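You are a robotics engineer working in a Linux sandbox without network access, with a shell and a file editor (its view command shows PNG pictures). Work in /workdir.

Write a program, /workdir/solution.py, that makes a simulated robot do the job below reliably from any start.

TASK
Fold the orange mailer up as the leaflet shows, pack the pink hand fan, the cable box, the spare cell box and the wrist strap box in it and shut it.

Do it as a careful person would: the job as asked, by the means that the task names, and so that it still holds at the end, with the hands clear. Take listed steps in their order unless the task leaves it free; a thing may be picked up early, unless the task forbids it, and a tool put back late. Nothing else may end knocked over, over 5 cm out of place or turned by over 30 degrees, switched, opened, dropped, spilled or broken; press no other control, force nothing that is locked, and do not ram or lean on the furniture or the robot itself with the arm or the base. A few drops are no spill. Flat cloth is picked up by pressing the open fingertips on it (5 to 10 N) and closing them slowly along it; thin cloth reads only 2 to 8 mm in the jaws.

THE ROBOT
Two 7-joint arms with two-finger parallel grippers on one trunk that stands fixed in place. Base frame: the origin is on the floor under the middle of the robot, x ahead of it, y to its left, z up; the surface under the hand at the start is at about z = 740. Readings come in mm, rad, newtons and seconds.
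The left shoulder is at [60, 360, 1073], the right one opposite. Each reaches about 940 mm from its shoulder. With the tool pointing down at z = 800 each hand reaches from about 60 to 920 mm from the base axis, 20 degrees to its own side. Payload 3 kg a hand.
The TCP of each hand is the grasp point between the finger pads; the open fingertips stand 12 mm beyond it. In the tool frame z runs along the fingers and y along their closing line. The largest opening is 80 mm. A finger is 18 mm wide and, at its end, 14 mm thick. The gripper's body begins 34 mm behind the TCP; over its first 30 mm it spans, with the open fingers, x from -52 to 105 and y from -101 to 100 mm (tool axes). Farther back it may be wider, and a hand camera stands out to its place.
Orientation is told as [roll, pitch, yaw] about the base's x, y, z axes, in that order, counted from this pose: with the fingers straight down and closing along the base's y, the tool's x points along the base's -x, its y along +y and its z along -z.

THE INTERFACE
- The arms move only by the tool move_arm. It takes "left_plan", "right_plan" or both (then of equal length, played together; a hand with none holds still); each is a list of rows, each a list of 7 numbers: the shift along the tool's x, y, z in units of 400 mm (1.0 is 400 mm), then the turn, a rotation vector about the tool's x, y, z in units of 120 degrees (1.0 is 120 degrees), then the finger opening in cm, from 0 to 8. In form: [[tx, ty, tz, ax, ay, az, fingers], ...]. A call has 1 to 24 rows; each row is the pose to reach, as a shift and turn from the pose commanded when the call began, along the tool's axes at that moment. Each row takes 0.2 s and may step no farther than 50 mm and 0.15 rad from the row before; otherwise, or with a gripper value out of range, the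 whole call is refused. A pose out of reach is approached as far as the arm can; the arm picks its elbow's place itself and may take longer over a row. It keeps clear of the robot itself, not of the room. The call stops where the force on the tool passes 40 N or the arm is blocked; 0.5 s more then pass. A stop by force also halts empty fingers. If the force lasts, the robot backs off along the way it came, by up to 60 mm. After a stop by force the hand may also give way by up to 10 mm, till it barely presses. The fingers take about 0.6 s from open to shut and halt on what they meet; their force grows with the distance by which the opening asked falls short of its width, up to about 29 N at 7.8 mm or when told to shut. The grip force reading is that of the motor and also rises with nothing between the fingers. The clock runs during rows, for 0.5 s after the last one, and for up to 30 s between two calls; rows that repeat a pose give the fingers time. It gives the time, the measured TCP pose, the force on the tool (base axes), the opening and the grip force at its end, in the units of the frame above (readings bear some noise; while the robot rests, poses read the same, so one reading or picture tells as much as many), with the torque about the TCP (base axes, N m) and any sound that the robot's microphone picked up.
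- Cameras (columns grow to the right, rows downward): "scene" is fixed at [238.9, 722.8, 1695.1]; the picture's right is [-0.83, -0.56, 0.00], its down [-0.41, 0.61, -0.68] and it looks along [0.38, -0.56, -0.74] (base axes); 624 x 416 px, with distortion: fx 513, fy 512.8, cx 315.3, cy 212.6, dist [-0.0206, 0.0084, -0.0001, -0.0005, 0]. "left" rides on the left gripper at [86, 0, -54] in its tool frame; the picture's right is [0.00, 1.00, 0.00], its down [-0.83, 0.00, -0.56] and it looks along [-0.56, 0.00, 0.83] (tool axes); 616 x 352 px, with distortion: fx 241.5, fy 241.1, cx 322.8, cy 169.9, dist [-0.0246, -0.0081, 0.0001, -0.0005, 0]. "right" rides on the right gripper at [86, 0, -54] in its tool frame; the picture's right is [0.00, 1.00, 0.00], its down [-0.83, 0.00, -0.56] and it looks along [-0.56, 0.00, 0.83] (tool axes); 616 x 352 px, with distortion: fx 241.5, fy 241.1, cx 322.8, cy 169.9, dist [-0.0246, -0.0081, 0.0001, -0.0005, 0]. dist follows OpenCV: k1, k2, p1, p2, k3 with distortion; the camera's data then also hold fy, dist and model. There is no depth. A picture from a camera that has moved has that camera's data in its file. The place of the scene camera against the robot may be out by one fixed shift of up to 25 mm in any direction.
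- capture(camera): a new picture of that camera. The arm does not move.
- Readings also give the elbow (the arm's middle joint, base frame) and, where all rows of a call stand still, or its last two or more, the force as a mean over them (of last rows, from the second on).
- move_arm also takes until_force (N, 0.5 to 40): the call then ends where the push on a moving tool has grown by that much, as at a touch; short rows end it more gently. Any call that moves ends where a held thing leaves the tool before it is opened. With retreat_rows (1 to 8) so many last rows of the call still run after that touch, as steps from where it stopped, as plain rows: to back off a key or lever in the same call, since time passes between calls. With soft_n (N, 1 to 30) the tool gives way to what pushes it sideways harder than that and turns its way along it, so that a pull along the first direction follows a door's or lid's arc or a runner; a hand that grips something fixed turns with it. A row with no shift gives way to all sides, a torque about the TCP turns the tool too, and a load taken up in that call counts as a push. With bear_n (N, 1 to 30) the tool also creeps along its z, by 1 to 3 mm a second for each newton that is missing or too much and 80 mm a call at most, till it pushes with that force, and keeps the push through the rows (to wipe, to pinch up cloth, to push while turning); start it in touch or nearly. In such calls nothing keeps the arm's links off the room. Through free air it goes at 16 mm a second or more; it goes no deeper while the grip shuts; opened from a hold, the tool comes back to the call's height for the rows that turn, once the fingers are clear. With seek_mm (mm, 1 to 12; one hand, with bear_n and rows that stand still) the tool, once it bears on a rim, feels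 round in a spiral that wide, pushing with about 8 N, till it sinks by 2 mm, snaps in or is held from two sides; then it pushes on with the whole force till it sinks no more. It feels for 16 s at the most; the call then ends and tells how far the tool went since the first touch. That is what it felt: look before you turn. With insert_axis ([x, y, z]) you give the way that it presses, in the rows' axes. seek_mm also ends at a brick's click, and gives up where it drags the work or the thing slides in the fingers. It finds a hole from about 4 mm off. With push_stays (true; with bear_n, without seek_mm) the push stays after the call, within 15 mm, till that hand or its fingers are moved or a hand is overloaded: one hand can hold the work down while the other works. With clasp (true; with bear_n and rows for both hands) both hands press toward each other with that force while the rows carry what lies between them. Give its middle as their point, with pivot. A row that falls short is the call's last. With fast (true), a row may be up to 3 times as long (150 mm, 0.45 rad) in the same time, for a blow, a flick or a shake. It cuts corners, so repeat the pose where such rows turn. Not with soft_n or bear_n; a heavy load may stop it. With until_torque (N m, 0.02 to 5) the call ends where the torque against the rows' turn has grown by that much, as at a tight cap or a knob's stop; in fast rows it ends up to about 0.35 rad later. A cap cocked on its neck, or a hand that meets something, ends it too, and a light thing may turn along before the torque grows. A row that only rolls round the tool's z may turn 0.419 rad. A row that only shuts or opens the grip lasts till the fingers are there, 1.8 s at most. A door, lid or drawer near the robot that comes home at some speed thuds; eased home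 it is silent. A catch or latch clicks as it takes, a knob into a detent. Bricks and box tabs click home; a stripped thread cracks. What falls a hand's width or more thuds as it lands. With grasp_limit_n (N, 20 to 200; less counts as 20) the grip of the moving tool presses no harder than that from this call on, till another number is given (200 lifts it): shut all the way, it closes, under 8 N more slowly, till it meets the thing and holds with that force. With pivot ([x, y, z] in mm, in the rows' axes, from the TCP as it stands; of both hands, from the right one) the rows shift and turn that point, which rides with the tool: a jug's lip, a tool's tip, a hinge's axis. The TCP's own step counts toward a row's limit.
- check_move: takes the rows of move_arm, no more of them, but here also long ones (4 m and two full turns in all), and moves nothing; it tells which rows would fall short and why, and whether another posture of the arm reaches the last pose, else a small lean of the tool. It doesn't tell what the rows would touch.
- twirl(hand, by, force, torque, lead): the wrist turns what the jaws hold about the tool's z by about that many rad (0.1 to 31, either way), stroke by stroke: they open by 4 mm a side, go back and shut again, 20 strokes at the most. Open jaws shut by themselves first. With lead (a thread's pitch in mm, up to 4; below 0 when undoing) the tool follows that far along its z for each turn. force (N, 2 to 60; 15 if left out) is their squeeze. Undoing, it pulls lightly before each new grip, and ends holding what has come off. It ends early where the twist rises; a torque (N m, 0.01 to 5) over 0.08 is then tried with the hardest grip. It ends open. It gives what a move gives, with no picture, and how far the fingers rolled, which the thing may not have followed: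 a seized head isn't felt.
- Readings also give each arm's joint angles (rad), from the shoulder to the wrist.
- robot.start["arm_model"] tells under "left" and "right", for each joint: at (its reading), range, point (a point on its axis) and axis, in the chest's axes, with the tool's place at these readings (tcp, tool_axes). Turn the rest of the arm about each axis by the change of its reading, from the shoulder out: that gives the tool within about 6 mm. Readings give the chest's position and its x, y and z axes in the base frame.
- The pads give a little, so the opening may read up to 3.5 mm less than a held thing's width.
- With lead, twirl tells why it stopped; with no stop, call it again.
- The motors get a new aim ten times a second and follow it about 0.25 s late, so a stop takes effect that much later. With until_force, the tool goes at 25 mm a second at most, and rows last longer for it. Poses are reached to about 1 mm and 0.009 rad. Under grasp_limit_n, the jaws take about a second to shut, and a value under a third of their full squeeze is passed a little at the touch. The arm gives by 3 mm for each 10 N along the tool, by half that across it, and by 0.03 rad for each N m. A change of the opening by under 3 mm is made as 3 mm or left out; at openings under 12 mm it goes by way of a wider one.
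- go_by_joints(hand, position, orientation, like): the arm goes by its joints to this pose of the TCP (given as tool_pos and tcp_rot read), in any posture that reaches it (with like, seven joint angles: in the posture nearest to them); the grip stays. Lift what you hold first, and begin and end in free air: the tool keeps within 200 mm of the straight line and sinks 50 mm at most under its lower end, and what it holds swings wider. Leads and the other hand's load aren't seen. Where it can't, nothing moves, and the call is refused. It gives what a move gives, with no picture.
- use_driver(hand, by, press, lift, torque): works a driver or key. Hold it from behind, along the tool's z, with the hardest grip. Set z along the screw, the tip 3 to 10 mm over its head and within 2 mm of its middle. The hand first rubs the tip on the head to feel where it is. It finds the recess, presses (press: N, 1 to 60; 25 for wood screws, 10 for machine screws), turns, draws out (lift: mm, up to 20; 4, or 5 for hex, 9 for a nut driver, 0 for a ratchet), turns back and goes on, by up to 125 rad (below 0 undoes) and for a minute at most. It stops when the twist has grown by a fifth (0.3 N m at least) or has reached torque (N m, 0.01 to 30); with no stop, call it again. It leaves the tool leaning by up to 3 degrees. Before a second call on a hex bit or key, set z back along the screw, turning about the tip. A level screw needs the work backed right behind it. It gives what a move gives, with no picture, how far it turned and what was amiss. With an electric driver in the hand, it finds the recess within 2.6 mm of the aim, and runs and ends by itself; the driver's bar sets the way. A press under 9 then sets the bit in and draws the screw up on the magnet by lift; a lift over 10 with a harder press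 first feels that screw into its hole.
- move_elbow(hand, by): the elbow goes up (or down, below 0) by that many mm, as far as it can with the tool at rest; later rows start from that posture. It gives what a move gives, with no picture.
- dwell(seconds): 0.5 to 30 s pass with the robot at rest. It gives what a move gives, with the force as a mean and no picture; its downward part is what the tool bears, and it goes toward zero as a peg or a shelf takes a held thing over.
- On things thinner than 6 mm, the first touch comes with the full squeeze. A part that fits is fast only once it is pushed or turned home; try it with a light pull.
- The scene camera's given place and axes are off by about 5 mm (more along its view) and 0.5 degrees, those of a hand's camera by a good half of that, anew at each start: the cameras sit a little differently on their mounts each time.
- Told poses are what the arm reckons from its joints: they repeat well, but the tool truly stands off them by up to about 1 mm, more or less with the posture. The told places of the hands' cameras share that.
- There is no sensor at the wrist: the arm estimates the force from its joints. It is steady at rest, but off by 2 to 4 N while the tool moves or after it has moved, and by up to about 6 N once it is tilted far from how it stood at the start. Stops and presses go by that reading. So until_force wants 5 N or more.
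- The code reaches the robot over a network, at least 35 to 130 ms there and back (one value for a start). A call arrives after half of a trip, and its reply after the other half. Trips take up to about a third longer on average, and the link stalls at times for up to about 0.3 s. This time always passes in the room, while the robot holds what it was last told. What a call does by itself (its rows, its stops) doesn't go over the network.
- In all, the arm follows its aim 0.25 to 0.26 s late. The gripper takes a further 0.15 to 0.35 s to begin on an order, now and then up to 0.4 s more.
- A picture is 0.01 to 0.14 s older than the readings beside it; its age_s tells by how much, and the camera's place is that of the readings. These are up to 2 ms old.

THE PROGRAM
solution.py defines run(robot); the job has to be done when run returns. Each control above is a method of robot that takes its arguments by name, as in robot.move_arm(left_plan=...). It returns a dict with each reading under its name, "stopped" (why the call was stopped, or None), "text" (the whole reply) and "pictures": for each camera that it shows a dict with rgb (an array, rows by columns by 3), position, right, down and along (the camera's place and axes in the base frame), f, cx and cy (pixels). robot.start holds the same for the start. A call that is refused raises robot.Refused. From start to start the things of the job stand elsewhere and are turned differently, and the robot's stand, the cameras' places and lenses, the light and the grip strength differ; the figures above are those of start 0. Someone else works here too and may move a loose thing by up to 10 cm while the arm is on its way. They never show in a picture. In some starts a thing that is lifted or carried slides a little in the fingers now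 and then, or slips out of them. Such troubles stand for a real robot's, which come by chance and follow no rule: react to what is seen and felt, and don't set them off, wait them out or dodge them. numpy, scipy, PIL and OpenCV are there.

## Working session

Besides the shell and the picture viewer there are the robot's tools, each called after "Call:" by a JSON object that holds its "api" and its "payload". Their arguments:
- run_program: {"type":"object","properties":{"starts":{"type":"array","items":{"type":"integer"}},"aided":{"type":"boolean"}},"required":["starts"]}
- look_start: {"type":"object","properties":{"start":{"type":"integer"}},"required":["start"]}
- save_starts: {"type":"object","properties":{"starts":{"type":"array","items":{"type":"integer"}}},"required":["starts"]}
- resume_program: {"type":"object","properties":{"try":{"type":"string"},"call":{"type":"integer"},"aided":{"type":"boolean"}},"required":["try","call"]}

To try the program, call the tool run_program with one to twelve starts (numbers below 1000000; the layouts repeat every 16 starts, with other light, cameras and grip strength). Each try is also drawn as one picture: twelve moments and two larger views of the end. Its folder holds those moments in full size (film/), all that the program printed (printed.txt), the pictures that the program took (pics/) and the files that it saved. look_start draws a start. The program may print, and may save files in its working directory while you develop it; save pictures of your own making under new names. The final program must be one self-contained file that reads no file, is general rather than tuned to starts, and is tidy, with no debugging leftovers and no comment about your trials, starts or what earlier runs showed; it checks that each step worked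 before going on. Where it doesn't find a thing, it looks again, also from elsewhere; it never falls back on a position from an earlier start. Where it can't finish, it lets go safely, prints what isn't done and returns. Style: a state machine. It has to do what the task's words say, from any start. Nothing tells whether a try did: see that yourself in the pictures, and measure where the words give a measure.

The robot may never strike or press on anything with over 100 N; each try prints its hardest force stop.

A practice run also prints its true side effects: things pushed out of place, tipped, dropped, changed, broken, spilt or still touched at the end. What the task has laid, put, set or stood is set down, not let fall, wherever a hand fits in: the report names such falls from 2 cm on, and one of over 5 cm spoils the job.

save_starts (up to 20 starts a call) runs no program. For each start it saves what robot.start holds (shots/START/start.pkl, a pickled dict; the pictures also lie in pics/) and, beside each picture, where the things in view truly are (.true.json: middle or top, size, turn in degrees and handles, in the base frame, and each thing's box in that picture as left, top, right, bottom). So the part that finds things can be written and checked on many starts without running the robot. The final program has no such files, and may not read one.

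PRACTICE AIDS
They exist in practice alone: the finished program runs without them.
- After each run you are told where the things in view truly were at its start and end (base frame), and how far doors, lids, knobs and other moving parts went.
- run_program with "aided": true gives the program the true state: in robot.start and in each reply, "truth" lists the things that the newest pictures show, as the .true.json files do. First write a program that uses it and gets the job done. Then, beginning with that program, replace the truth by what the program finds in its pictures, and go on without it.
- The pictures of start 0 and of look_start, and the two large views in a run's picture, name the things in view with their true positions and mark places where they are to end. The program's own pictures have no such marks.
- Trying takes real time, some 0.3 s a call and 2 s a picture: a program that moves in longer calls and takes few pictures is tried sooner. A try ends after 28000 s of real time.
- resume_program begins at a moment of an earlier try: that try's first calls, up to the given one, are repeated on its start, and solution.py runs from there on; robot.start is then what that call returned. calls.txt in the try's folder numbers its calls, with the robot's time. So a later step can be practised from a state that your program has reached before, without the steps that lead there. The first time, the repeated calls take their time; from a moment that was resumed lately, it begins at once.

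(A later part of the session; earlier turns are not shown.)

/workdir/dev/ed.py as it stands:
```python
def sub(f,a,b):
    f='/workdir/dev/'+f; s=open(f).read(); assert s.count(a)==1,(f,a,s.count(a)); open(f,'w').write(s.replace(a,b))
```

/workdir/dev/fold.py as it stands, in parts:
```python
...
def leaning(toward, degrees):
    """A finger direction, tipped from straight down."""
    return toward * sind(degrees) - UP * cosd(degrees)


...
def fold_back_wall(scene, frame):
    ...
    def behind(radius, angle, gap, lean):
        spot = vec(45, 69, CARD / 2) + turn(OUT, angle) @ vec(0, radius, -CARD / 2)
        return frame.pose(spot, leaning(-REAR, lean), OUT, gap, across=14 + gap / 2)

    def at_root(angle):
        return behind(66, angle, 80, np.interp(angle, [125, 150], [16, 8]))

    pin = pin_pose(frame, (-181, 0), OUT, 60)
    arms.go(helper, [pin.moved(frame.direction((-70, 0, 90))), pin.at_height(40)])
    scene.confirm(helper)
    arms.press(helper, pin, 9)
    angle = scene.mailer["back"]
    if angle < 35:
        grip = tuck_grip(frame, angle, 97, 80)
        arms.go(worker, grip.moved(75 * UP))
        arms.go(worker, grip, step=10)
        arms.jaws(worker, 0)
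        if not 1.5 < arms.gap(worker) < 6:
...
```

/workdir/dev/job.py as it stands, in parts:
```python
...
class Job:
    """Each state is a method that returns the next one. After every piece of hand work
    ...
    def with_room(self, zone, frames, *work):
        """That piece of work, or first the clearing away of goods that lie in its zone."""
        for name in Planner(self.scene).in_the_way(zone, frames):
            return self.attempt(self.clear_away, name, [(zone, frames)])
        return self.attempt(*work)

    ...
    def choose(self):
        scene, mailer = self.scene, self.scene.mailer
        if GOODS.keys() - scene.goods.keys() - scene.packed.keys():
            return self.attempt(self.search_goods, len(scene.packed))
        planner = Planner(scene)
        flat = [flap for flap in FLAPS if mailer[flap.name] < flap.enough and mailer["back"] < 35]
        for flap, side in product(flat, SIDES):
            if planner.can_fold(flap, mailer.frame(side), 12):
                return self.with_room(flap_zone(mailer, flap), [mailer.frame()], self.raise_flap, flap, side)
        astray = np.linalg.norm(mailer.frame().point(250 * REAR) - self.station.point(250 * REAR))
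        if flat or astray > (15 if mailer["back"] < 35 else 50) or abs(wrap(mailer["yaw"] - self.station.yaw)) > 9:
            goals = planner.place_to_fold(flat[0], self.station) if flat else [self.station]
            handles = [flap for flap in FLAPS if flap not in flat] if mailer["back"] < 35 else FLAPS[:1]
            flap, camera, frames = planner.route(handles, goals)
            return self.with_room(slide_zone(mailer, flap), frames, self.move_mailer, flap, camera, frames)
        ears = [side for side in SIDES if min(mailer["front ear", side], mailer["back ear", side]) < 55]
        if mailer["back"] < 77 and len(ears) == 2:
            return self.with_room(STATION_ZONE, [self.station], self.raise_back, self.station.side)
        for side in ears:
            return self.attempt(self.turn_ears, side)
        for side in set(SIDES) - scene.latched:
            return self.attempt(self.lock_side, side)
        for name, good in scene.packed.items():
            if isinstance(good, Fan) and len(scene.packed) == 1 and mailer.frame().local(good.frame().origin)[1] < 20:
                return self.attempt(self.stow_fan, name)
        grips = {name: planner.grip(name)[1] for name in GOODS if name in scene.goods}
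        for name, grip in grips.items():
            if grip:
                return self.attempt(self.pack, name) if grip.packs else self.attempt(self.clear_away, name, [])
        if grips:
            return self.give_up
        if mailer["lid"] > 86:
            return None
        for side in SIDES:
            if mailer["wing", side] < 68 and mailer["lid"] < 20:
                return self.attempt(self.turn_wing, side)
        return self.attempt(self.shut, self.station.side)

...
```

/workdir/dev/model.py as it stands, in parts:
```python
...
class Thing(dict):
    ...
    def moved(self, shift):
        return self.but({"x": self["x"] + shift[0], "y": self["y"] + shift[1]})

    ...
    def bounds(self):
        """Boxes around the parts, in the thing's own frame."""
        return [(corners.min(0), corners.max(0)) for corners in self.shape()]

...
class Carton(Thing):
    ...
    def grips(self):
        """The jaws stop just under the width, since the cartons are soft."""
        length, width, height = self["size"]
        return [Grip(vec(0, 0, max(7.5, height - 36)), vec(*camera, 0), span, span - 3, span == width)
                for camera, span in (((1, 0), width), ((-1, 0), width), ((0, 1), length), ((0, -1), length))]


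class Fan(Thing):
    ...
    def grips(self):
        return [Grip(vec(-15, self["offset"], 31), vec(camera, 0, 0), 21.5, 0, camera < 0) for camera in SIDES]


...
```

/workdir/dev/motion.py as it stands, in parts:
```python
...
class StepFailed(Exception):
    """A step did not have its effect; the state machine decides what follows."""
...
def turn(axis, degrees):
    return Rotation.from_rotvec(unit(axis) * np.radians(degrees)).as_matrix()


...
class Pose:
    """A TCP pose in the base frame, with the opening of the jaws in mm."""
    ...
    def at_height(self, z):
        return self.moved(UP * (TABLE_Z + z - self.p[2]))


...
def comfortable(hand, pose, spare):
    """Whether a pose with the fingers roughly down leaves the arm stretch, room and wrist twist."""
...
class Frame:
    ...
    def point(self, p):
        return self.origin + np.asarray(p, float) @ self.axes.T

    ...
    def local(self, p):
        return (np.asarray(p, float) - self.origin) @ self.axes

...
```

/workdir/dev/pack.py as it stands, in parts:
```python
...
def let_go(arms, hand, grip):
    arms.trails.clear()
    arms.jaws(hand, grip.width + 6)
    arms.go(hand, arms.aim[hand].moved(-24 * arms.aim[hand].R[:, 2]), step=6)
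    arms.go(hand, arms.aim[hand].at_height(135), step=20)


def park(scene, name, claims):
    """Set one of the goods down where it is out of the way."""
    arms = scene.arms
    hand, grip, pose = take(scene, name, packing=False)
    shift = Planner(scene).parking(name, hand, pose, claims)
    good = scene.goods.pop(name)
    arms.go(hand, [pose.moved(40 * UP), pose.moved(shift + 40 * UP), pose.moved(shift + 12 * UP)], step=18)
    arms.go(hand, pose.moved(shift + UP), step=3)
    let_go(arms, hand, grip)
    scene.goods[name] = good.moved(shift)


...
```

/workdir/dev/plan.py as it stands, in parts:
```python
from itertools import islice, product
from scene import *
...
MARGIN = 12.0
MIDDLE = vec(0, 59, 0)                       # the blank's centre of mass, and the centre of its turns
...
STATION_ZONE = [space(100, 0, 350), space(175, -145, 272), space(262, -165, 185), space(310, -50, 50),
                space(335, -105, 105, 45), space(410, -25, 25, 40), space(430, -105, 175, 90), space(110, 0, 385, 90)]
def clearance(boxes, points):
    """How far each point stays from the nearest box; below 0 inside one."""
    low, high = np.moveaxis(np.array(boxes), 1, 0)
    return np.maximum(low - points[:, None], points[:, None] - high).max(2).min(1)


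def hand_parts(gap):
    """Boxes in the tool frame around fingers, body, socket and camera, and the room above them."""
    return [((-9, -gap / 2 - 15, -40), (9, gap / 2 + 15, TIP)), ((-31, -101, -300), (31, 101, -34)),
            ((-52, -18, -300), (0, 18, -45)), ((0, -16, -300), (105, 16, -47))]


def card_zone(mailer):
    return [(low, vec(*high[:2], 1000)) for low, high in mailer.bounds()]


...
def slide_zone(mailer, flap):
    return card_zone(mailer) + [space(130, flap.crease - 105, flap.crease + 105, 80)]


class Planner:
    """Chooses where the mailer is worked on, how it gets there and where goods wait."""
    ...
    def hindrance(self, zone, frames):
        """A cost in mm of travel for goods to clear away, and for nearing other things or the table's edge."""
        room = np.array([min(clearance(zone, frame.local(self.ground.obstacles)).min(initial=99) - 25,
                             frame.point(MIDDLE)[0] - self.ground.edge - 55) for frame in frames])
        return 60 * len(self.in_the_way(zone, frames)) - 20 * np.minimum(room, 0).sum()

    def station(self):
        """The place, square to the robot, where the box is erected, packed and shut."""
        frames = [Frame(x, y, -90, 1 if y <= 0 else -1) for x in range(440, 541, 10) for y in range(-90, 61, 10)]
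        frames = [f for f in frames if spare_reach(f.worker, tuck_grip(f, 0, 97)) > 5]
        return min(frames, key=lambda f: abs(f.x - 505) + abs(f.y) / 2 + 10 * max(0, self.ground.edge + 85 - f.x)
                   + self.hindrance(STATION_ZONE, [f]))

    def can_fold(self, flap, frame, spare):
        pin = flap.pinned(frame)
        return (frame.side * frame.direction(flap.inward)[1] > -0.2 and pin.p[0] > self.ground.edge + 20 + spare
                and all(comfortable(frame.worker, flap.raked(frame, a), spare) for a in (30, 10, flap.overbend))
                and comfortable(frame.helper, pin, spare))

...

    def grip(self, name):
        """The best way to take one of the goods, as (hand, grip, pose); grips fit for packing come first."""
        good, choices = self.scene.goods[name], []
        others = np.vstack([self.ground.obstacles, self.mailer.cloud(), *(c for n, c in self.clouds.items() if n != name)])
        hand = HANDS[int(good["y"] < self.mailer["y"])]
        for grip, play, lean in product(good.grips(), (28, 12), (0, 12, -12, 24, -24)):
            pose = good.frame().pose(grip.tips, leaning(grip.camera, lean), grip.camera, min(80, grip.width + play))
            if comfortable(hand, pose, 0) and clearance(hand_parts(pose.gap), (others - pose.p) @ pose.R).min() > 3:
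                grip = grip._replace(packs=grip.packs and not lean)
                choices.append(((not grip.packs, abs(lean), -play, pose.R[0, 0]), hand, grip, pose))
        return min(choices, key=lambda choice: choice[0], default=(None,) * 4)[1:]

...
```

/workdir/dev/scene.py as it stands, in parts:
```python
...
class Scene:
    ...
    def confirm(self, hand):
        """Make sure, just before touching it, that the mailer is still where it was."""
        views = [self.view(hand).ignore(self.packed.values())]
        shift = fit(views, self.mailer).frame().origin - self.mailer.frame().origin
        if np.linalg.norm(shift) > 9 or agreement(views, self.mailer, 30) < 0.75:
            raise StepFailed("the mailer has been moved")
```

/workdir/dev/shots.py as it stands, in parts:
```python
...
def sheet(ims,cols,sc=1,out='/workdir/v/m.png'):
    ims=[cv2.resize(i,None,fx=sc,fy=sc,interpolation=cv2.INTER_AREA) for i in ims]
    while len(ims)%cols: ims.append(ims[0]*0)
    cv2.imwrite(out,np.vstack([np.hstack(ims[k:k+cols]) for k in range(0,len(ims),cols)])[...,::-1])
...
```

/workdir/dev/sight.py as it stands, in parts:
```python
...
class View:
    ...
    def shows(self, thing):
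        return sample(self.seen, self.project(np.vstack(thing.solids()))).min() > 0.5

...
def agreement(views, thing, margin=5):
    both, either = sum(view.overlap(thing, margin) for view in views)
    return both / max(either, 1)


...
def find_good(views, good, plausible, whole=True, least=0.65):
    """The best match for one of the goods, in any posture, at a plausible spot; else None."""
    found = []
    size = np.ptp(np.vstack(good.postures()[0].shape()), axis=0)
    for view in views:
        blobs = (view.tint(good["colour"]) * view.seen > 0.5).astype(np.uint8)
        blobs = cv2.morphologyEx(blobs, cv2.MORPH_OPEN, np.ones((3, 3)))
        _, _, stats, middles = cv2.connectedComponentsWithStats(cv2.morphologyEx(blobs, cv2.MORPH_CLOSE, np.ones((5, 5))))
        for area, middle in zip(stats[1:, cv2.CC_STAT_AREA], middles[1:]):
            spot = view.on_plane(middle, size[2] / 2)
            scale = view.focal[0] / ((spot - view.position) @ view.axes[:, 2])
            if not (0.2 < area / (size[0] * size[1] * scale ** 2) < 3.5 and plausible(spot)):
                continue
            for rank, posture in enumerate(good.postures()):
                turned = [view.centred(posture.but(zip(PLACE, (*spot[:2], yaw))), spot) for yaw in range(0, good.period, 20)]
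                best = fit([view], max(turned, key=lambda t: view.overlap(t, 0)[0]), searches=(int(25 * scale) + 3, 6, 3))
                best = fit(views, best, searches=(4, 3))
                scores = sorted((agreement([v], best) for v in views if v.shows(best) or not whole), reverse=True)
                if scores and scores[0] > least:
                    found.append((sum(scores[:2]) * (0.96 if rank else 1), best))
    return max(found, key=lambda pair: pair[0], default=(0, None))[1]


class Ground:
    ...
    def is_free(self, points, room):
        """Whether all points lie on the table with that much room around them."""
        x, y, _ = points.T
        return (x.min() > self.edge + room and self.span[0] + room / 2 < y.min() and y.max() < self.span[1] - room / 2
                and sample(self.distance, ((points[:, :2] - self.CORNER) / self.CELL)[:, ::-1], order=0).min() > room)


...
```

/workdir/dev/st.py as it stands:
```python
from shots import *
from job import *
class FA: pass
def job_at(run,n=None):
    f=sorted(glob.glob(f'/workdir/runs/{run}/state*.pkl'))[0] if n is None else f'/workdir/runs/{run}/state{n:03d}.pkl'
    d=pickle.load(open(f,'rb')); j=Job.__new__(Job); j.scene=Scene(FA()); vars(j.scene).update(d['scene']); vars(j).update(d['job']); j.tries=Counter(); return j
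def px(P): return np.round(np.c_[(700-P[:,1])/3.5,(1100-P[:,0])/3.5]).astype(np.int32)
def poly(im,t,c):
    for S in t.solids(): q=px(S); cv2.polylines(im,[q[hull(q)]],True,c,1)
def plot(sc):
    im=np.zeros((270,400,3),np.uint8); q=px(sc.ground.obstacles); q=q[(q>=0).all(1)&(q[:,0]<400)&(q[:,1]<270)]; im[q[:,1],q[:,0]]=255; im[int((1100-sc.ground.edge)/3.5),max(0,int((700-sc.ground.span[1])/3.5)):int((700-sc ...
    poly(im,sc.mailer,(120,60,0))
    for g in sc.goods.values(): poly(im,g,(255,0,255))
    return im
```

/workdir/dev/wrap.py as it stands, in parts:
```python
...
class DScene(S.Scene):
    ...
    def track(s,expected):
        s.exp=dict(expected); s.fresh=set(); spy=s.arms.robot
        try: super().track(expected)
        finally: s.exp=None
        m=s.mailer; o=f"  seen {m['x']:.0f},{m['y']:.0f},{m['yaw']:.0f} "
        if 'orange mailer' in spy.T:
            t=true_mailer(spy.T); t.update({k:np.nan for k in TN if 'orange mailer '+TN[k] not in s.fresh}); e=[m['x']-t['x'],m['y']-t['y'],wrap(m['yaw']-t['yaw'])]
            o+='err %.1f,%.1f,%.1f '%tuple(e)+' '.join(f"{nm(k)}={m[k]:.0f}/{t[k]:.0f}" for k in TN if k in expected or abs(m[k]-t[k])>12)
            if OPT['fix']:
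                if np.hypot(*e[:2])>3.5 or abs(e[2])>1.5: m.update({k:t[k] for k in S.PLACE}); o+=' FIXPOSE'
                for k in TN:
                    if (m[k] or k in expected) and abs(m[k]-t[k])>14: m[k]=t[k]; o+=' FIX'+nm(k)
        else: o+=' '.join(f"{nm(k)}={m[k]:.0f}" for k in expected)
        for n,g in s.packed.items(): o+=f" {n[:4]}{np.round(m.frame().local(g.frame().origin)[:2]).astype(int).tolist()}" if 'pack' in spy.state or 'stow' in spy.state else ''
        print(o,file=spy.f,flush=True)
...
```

View /workdir/v/m.png

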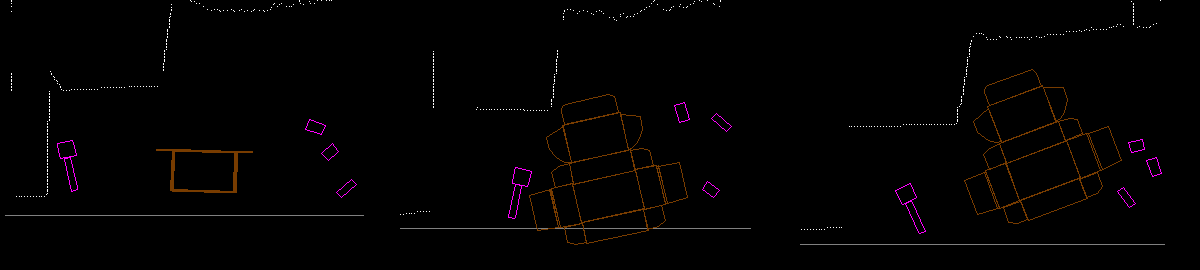

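```bash
cd /workdir/dev; python - <<'E'
from ed import sub
s=open('plan.py').read()
a=s.index('    def grip(self, name):'); 
s=s[:a]+'''    def crowding(self, pose, points, room):
        """By how much a hand at this pose would come nearer to the points than it should."""
        return max(0, room - clearance(hand_parts(pose.gap), (points - pose.p) @ pose.R).min(initial=room))

    def grip(self, name, shift=(0, 0)):
        """The best way to take one of the goods, as (hand, grip, pose); grips fit for packing come first."""
        good, choices = self.scene.goods[name].moved(shift), []
        others = np.vstack([self.mailer.cloud(), *(cloud for other, cloud in self.clouds.items() if other != name)])
        hand = HANDS[int(good["y"] < self.mailer["y"])]
        for grip, play, lean in product(good.grips(), (28, 12), (0, 12, -12, 24, -24)):
            pose = good.frame().pose(grip.tips, leaning(grip.camera, lean), grip.camera, min(80, grip.width + play))
            if comfortable(hand, pose, 0) and not self.crowding(pose, others, 3):
                grip = grip._replace(packs=grip.packs and not lean)
                rank = self.crowding(pose, self.ground.obstacles, 3), not grip.packs, abs(lean), -play, pose.R[0, 0]
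                choices.append((rank, hand, grip, pose))
        return min(choices, key=lambda choice: choice[0], default=(None,) * 4)[1:]

    def easy_to_pack(self, name, shift):
        hand, grip, pose = self.grip(name, shift)
        return grip and grip.packs and comfortable(hand, pose, 30) and not self.crowding(pose, self.ground.obstacles, 12)

    def parking(self, name, hand, pose, claims):
        """The least shift that takes one of the goods out of all claims, each a zone with its frames."""
        cloud, card = self.clouds[name], self.mailer.bounds()
        others = [good for other, good in self.scene.goods.items() if other != name]
        for shift in sorted((vec(*s, 0) for s in product(range(-320, 321, 16), repeat=2)), key=np.linalg.norm):
            if (self.ground.is_free(cloud + shift, 30) and comfortable(hand, pose.moved(shift), 10)
                    and all(clearance(good.bounds(), good.frame().local(cloud + shift)).min() > 36 for good in others)
                    and all(clearance(zone, frame.local(cloud + shift)).min() > 2 * MARGIN
                            for zone, frames in claims for frame in frames)
                    and all(clearance(card, self.mailer.frame().local(cloud + t * shift)).min() > MARGIN for t in (0.4, 0.7))
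                    and not self.crowding(pose.moved(shift), self.ground.obstacles, 12) and self.easy_to_pack(name, shift)):
                return shift
        raise StepFailed(f"there is no free spot for the {name}")
'''
open('plan.py','w').write(s)
sub('job.py','''        for flap, side in product(flat, SIDES):
            if planner.can_fold(flap, mailer.frame(side), 12):
''','''        for spare, flap, side in product((12, -12, -30) if len(flat) == 2 else (12,), flat, SIDES):
            if planner.can_fold(flap, mailer.frame(side), spare):
''')
sub('job.py','mailer["lid"] > 86','mailer["lid"] > 83')
sub('fold.py','''pin.at_height(40)])
    scene.confirm(helper)''','''pin.at_height(40)])
    scene.confirm(worker)''')
sub('sight.py','''scores = sorted((agreement([v], best) for v in views if v.shows(best) or not whole), reverse=True)''','''scores = sorted((agreement([v], best, round(8 * scale)) for v in views if v.shows(best) or not whole),
                                reverse=True)''')
sub('wrap.py','''        try: super().track(expected)
''','''        vf=s.views_from; keep=[]; s.views_from=lambda p:keep.append(vf(p)) or keep[-1]
        try: super().track(expected)
''')
sub('wrap.py','''finally: s.exp=None''','''finally: s.exp=None; del s.views_from''')
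sub('wrap.py','''{m['yaw']:.0f} "''','''{m['yaw']:.0f} agree {S.agreement(keep[-1],m,30):.2f} "''')
E
cat > t5.py <<'E'
# offline planner simulation from the first state of recorded runs
from st import *
import sys,time
ims=[]
for run in sys.argv[1:]:
    if run.startswith('054'):
        sc=pickle.load(open(f'/tmp/sc_{run}.pkl','rb')); j=Job.__new__(Job); j.scene=sc; j.tries=Counter(); sc.latched=set()
    else: j=job_at(run); sc=j.scene
    t0=time.time(); j.station=Planner(sc).station(); o=f'{int(run.split("start")[1])%16} e{sc.ground.edge:.0f} st({j.station.x},{j.station.y})'; im=plot(sc)
    try:
      for k in range(16):
        st=j.choose(); n=st.func.__name__; a=st.args
        if n=='raise_flap': sc.mailer[a[0].name]=a[0].enough+10; o+=f' {a[0].name}{a[1]:+d}'
        elif n=='move_mailer':
            F=a[2][-1]; o+=f' [{a[0].name[0]}{F.worker[0]} {F.x:.0f},{F.y:.0f},{F.yaw:.0f} h{Planner(sc).hindrance(slide_zone(sc.mailer,a[0]),a[2]):.0f}]'; sc.mailer.update(x=F.x,y=F.y,yaw=F.yaw); cv2.polylines(im,[px(np.array([f.point(MIDDLE) for f in a[2]]))],False,(255,255,0))
        elif n=='clear_away':
            pl=Planner(sc); h,g,p=pl.grip(a[0]); s=pl.parking(a[0],h,p,a[1]+[(STATION_ZONE,[j.station]),(card_zone(sc.mailer),[sc.mailer.frame()])]); G=sc.goods[a[0]]=sc.goods[a[0]].moved(s); poly(im,G,(0,255,0)); o+=f' P[{a[0][:5]} {s[0]:.0f},{s[1]:.0f}]'
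        else: break
      for name in sc.goods:
        pl=Planner(sc); h,g,p=pl.grip(name)
        if not g or not g.packs or pl.crowding(p,sc.ground.obstacles,3): o+=f' HARD {name} {g and g.packs}'
    except Exception as e: o+=' FAIL '+repr(e)
    poly(im,sc.mailer,(255,140,0)); ims.append(im); print(o,round(time.time()-t0))
sheet(ims,4,0.8)
E
ls /tmp/sc_* | wc -l; python t5.py 062_start32 062_start33 054_start1{8,9} 064_start36 054_start2{1,2,3} 062_start2{5,6} 064_start{27..31}
```

```text
8
0 e350 st(500,10) front+1 [fr 400,-20,-72 h0] tuck-1 P[hand  128,80] [fr 500,10,-90 h0] 2
1 e350 st(500,20) front+1 [fl 460,40,-120 h146] tuck+1 [fl 500,20,-90 h0] P[hand  0,112] 2
2 e395 st(500,30) front+1 [fr 400,-20,-72 h0] tuck-1 P[hand  96,112] [fr 500,30,-90 h0] 2
3 e300 st(470,-30) front+1 [fr 460,10,-120 h0] tuck+1 P[cable -32,-96] [fl 470,-30,-90 h0] P[hand  96,64] 2
4 e245 st(440,-70) P[spare -32,-112] front+1 P[hand  0,128] tuck-1 [tl 440,-70,-90 h254] 1
5 e295 st(500,-10) tuck-1 P[cable 0,-96] [tl 480,-50,-72 h0] front+1 FAIL StepFailed('there is no free spot for the hand fan') 3
6 e345 st(500,0) front-1 [fl 520,-20,-132 h0] tuck+1 P[hand  128,80] [fl 500,0,-90 h0] 2
7 e245 st(440,0) front-1 tuck+1 [fl 440,0,-90 h0] P[hand  -80,112] 1
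9 e350 st(480,-50) front+1 [fr 500,-140,12 h0] tuck-1 [fr 480,-50,-90 h0] 1
10 e400 st(500,10) front+1 [fr 460,10,-60 h0] tuck-1 [fr 500,10,-90 h0] 1
11 e345 st(500,-10) front-1 [fr 460,-50,-120 h0] tuck+1 [fr 500,-10,-90 h0] P[hand  128,80] 2
12 e400 st(500,10) front+1 P[hand  -32,48] tuck-1 P[spare 32,-144] P[cable 224,-208] [fr 500,10,-90 h0] 1
13 e350 st(500,0) tuck-1 [tl 600,-140,0 h0] front+1 P[hand  112,112] [fr 500,0,-90 h0] 2
14 e300 st(460,-30) front+1 [fr 380,-50,-96 h19] tuck+1 P[hand  64,128] [fr 460,-30,-90 h0] 2
15 e245 st(450,-70) front+1 [fr 400,-110,-96 h0] tuck+1 [fr 450,-70,-90 h0] P[hand  32,80] 2
```

View /workdir/v/m.png

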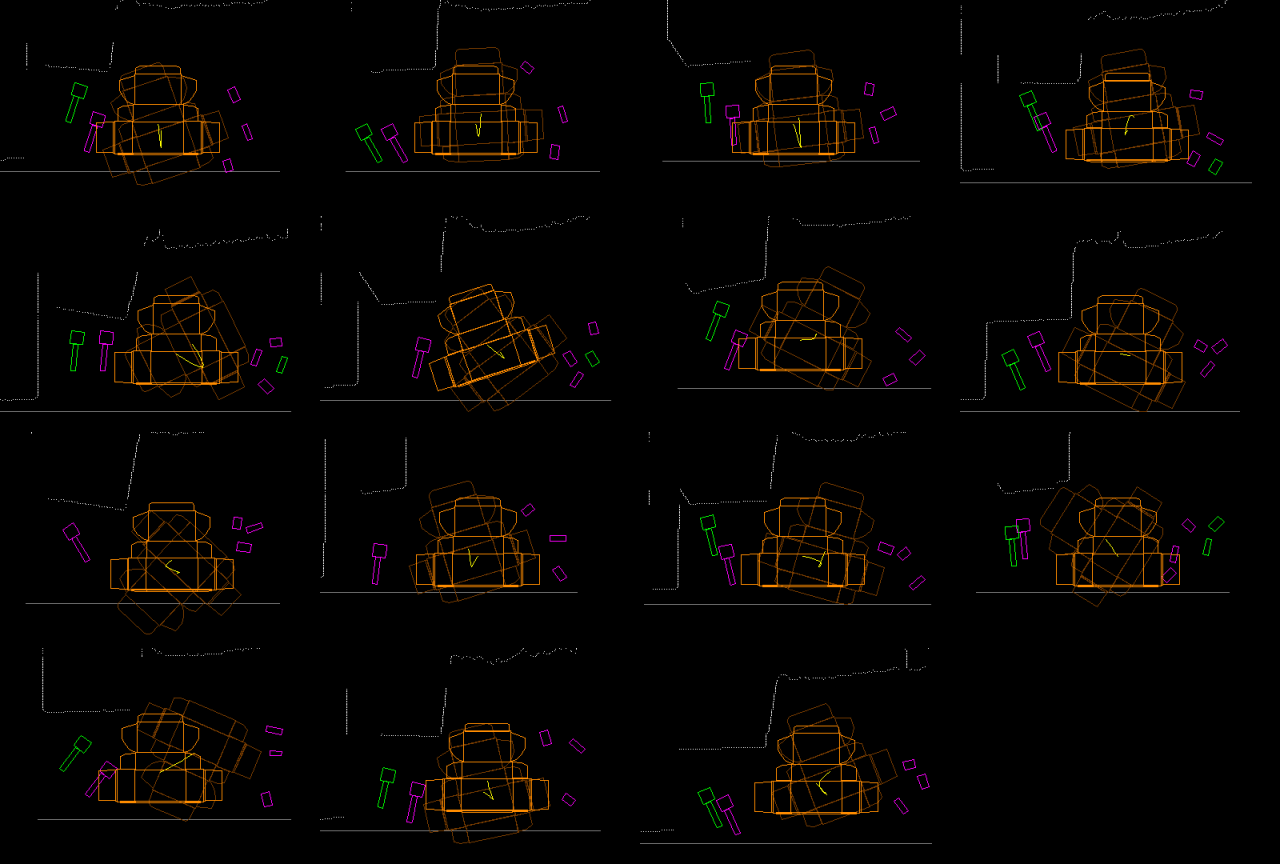

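```bash
cd /workdir/dev; python - <<'E'
from ed import sub
s=open('plan.py').read()
a=s.index('    def easy_to_pack('); 
s=s[:a]+'''    def parking(self, name, hand, pose, claims):
        """The nearest place for one of the goods outside all claims, each a zone with its frames,
        and the pose there of the hand that holds it."""
        good, card = self.scene.goods[name], self.mailer.bounds()
        others = [(other.bounds(), other.frame()) for other in self.scene.goods.values() if other is not good]

        def held(place):
            return Pose(place.frame().point(good.frame().local(pose.p)), turn(UP, place["yaw"] - good["yaw"]) @ pose.R, pose.gap)

        def is_free(place):
            if not comfortable(hand, held(place), 10):
                return False
            cloud = place.frame().point(good.frame().local(self.clouds[name]))
            on_the_way = np.vstack([t * cloud + (1 - t) * self.clouds[name] for t in (0.4, 0.7)])
            return (self.ground.is_free(cloud, 30)
                    and all(clearance(zone, frame.local(cloud)).min() > 2 * MARGIN for zone, frames in claims for frame in frames)
                    and all(clearance(bounds, frame.local(cloud)).min() > 3 * MARGIN for bounds, frame in others)
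                    and clearance(card, self.mailer.frame().local(on_the_way)).min() > MARGIN
                    and not self.crowding(held(place), self.ground.obstacles, MARGIN))

        def is_handy(place):
            taker, grip, taking = self.grip(name, place)
            return (grip and grip.packs and comfortable(taker, taking, 30)
                    and not self.crowding(taking, self.ground.obstacles, MARGIN))

        moves = product(range(-320, 321, 16), range(-320, 321, 16), range(-75, 76, 25))
        places = (good.moved(move).but({"yaw": good["yaw"] + move[2]}) for move in sorted(moves, key=np.linalg.norm))
        free = list(islice(filter(is_free, places), 200))
        for place in chain(filter(is_handy, free), free):
            return place, held(place)
        raise StepFailed(f"there is no free spot for the {name}")
'''
open('plan.py','w').write(s)
sub('plan.py','import islice, product','import chain, islice, product')
sub('plan.py','def grip(self, name, shift=(0, 0)):','def grip(self, name, place=None):')
sub('plan.py','good, choices = self.scene.goods[name].moved(shift), []','good, choices = place or self.scene.goods[name], []')
sub('pack.py','''    shift = Planner(scene).parking(name, hand, pose, claims)
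    good = scene.goods.pop(name)
    arms.go(hand, [pose.moved(40 * UP), pose.moved(shift + 40 * UP), pose.moved(shift + 12 * UP)], step=18)
    arms.go(hand, pose.moved(shift + UP), step=3)
    let_go(arms, hand, grip)
    scene.goods[name] = good.moved(shift)
''','''    place, there = Planner(scene).parking(name, hand, pose, claims)
    del scene.goods[name]
    arms.go(hand, [pose.moved(40 * UP), there.moved(40 * UP), there.moved(12 * UP)], step=18)
    arms.go(hand, there.moved(UP), step=3)
    let_go(arms, hand, grip)
    scene.goods[name] = place
''')
sub('t5.py',"s=pl.parking(a[0],h,p,a[1]+[(STATION_ZONE,[j.station]),(card_zone(sc.mailer),[sc.mailer.frame()])]); G=sc.goods[a[0]]=sc.goods[a[0]].moved(s);","G,_=pl.parking(a[0],h,p,a[1]+[(STATION_ZONE,[j.station]),(card_zone(sc.mailer),[sc.mailer.frame()])]); s=[G[k]-sc.goods[a[0]][k] for k in PLACE]; sc.goods[a[0]]=G;")
sub('t5.py',"{s[1]:.0f}]","{s[1]:.0f},{s[2]:.0f}]")
E
python t5.py 062_start32 062_start33 054_start1{8,9} 064_start36 054_start2{1,2,3} 064_start{27..31} | sed 's/ \[[^]]*\]//g'; cd ..; dev/use maxrec=5
```

```text
0 e350 st(500,10) front+1 tuck-1 P[hand  112,96,-25] 4
1 e350 st(500,20) front+1 tuck+1 P[hand  0,112,0] 2
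2 e395 st(500,30) front+1 tuck-1 P[hand  96,96,-25] 4
3 e300 st(470,-30) front+1 tuck+1 P[cable -16,-64,25] P[hand  16,80,-50] 5
4 e245 st(440,-70) P[spare -32,-112,0] front+1 P[hand  32,96,-25] tuck-1 5
5 e295 st(500,-10) tuck-1 P[cable 0,-80,-25] front+1 P[hand  -96,128,75] 7
6 e345 st(500,0) front-1 tuck+1 P[hand  128,80,0] 5
7 e245 st(440,0) front-1 tuck+1 P[hand  0,96,-25] 2
11 e345 st(500,-10) front-1 tuck+1 P[hand  112,48,-50] 3
12 e400 st(500,10) front+1 P[hand  0,48,25] tuck-1 P[spare 48,-128,25] P[cable 144,-224,50] 6
13 e350 st(500,0) tuck-1 front+1 P[hand  112,112,0] 4
14 e300 st(460,-30) front+1 tuck+1 P[hand  64,128,0] 3
15 e245 st(450,-70) front+1 tuck+1 P[hand  32,64,25] 3
```

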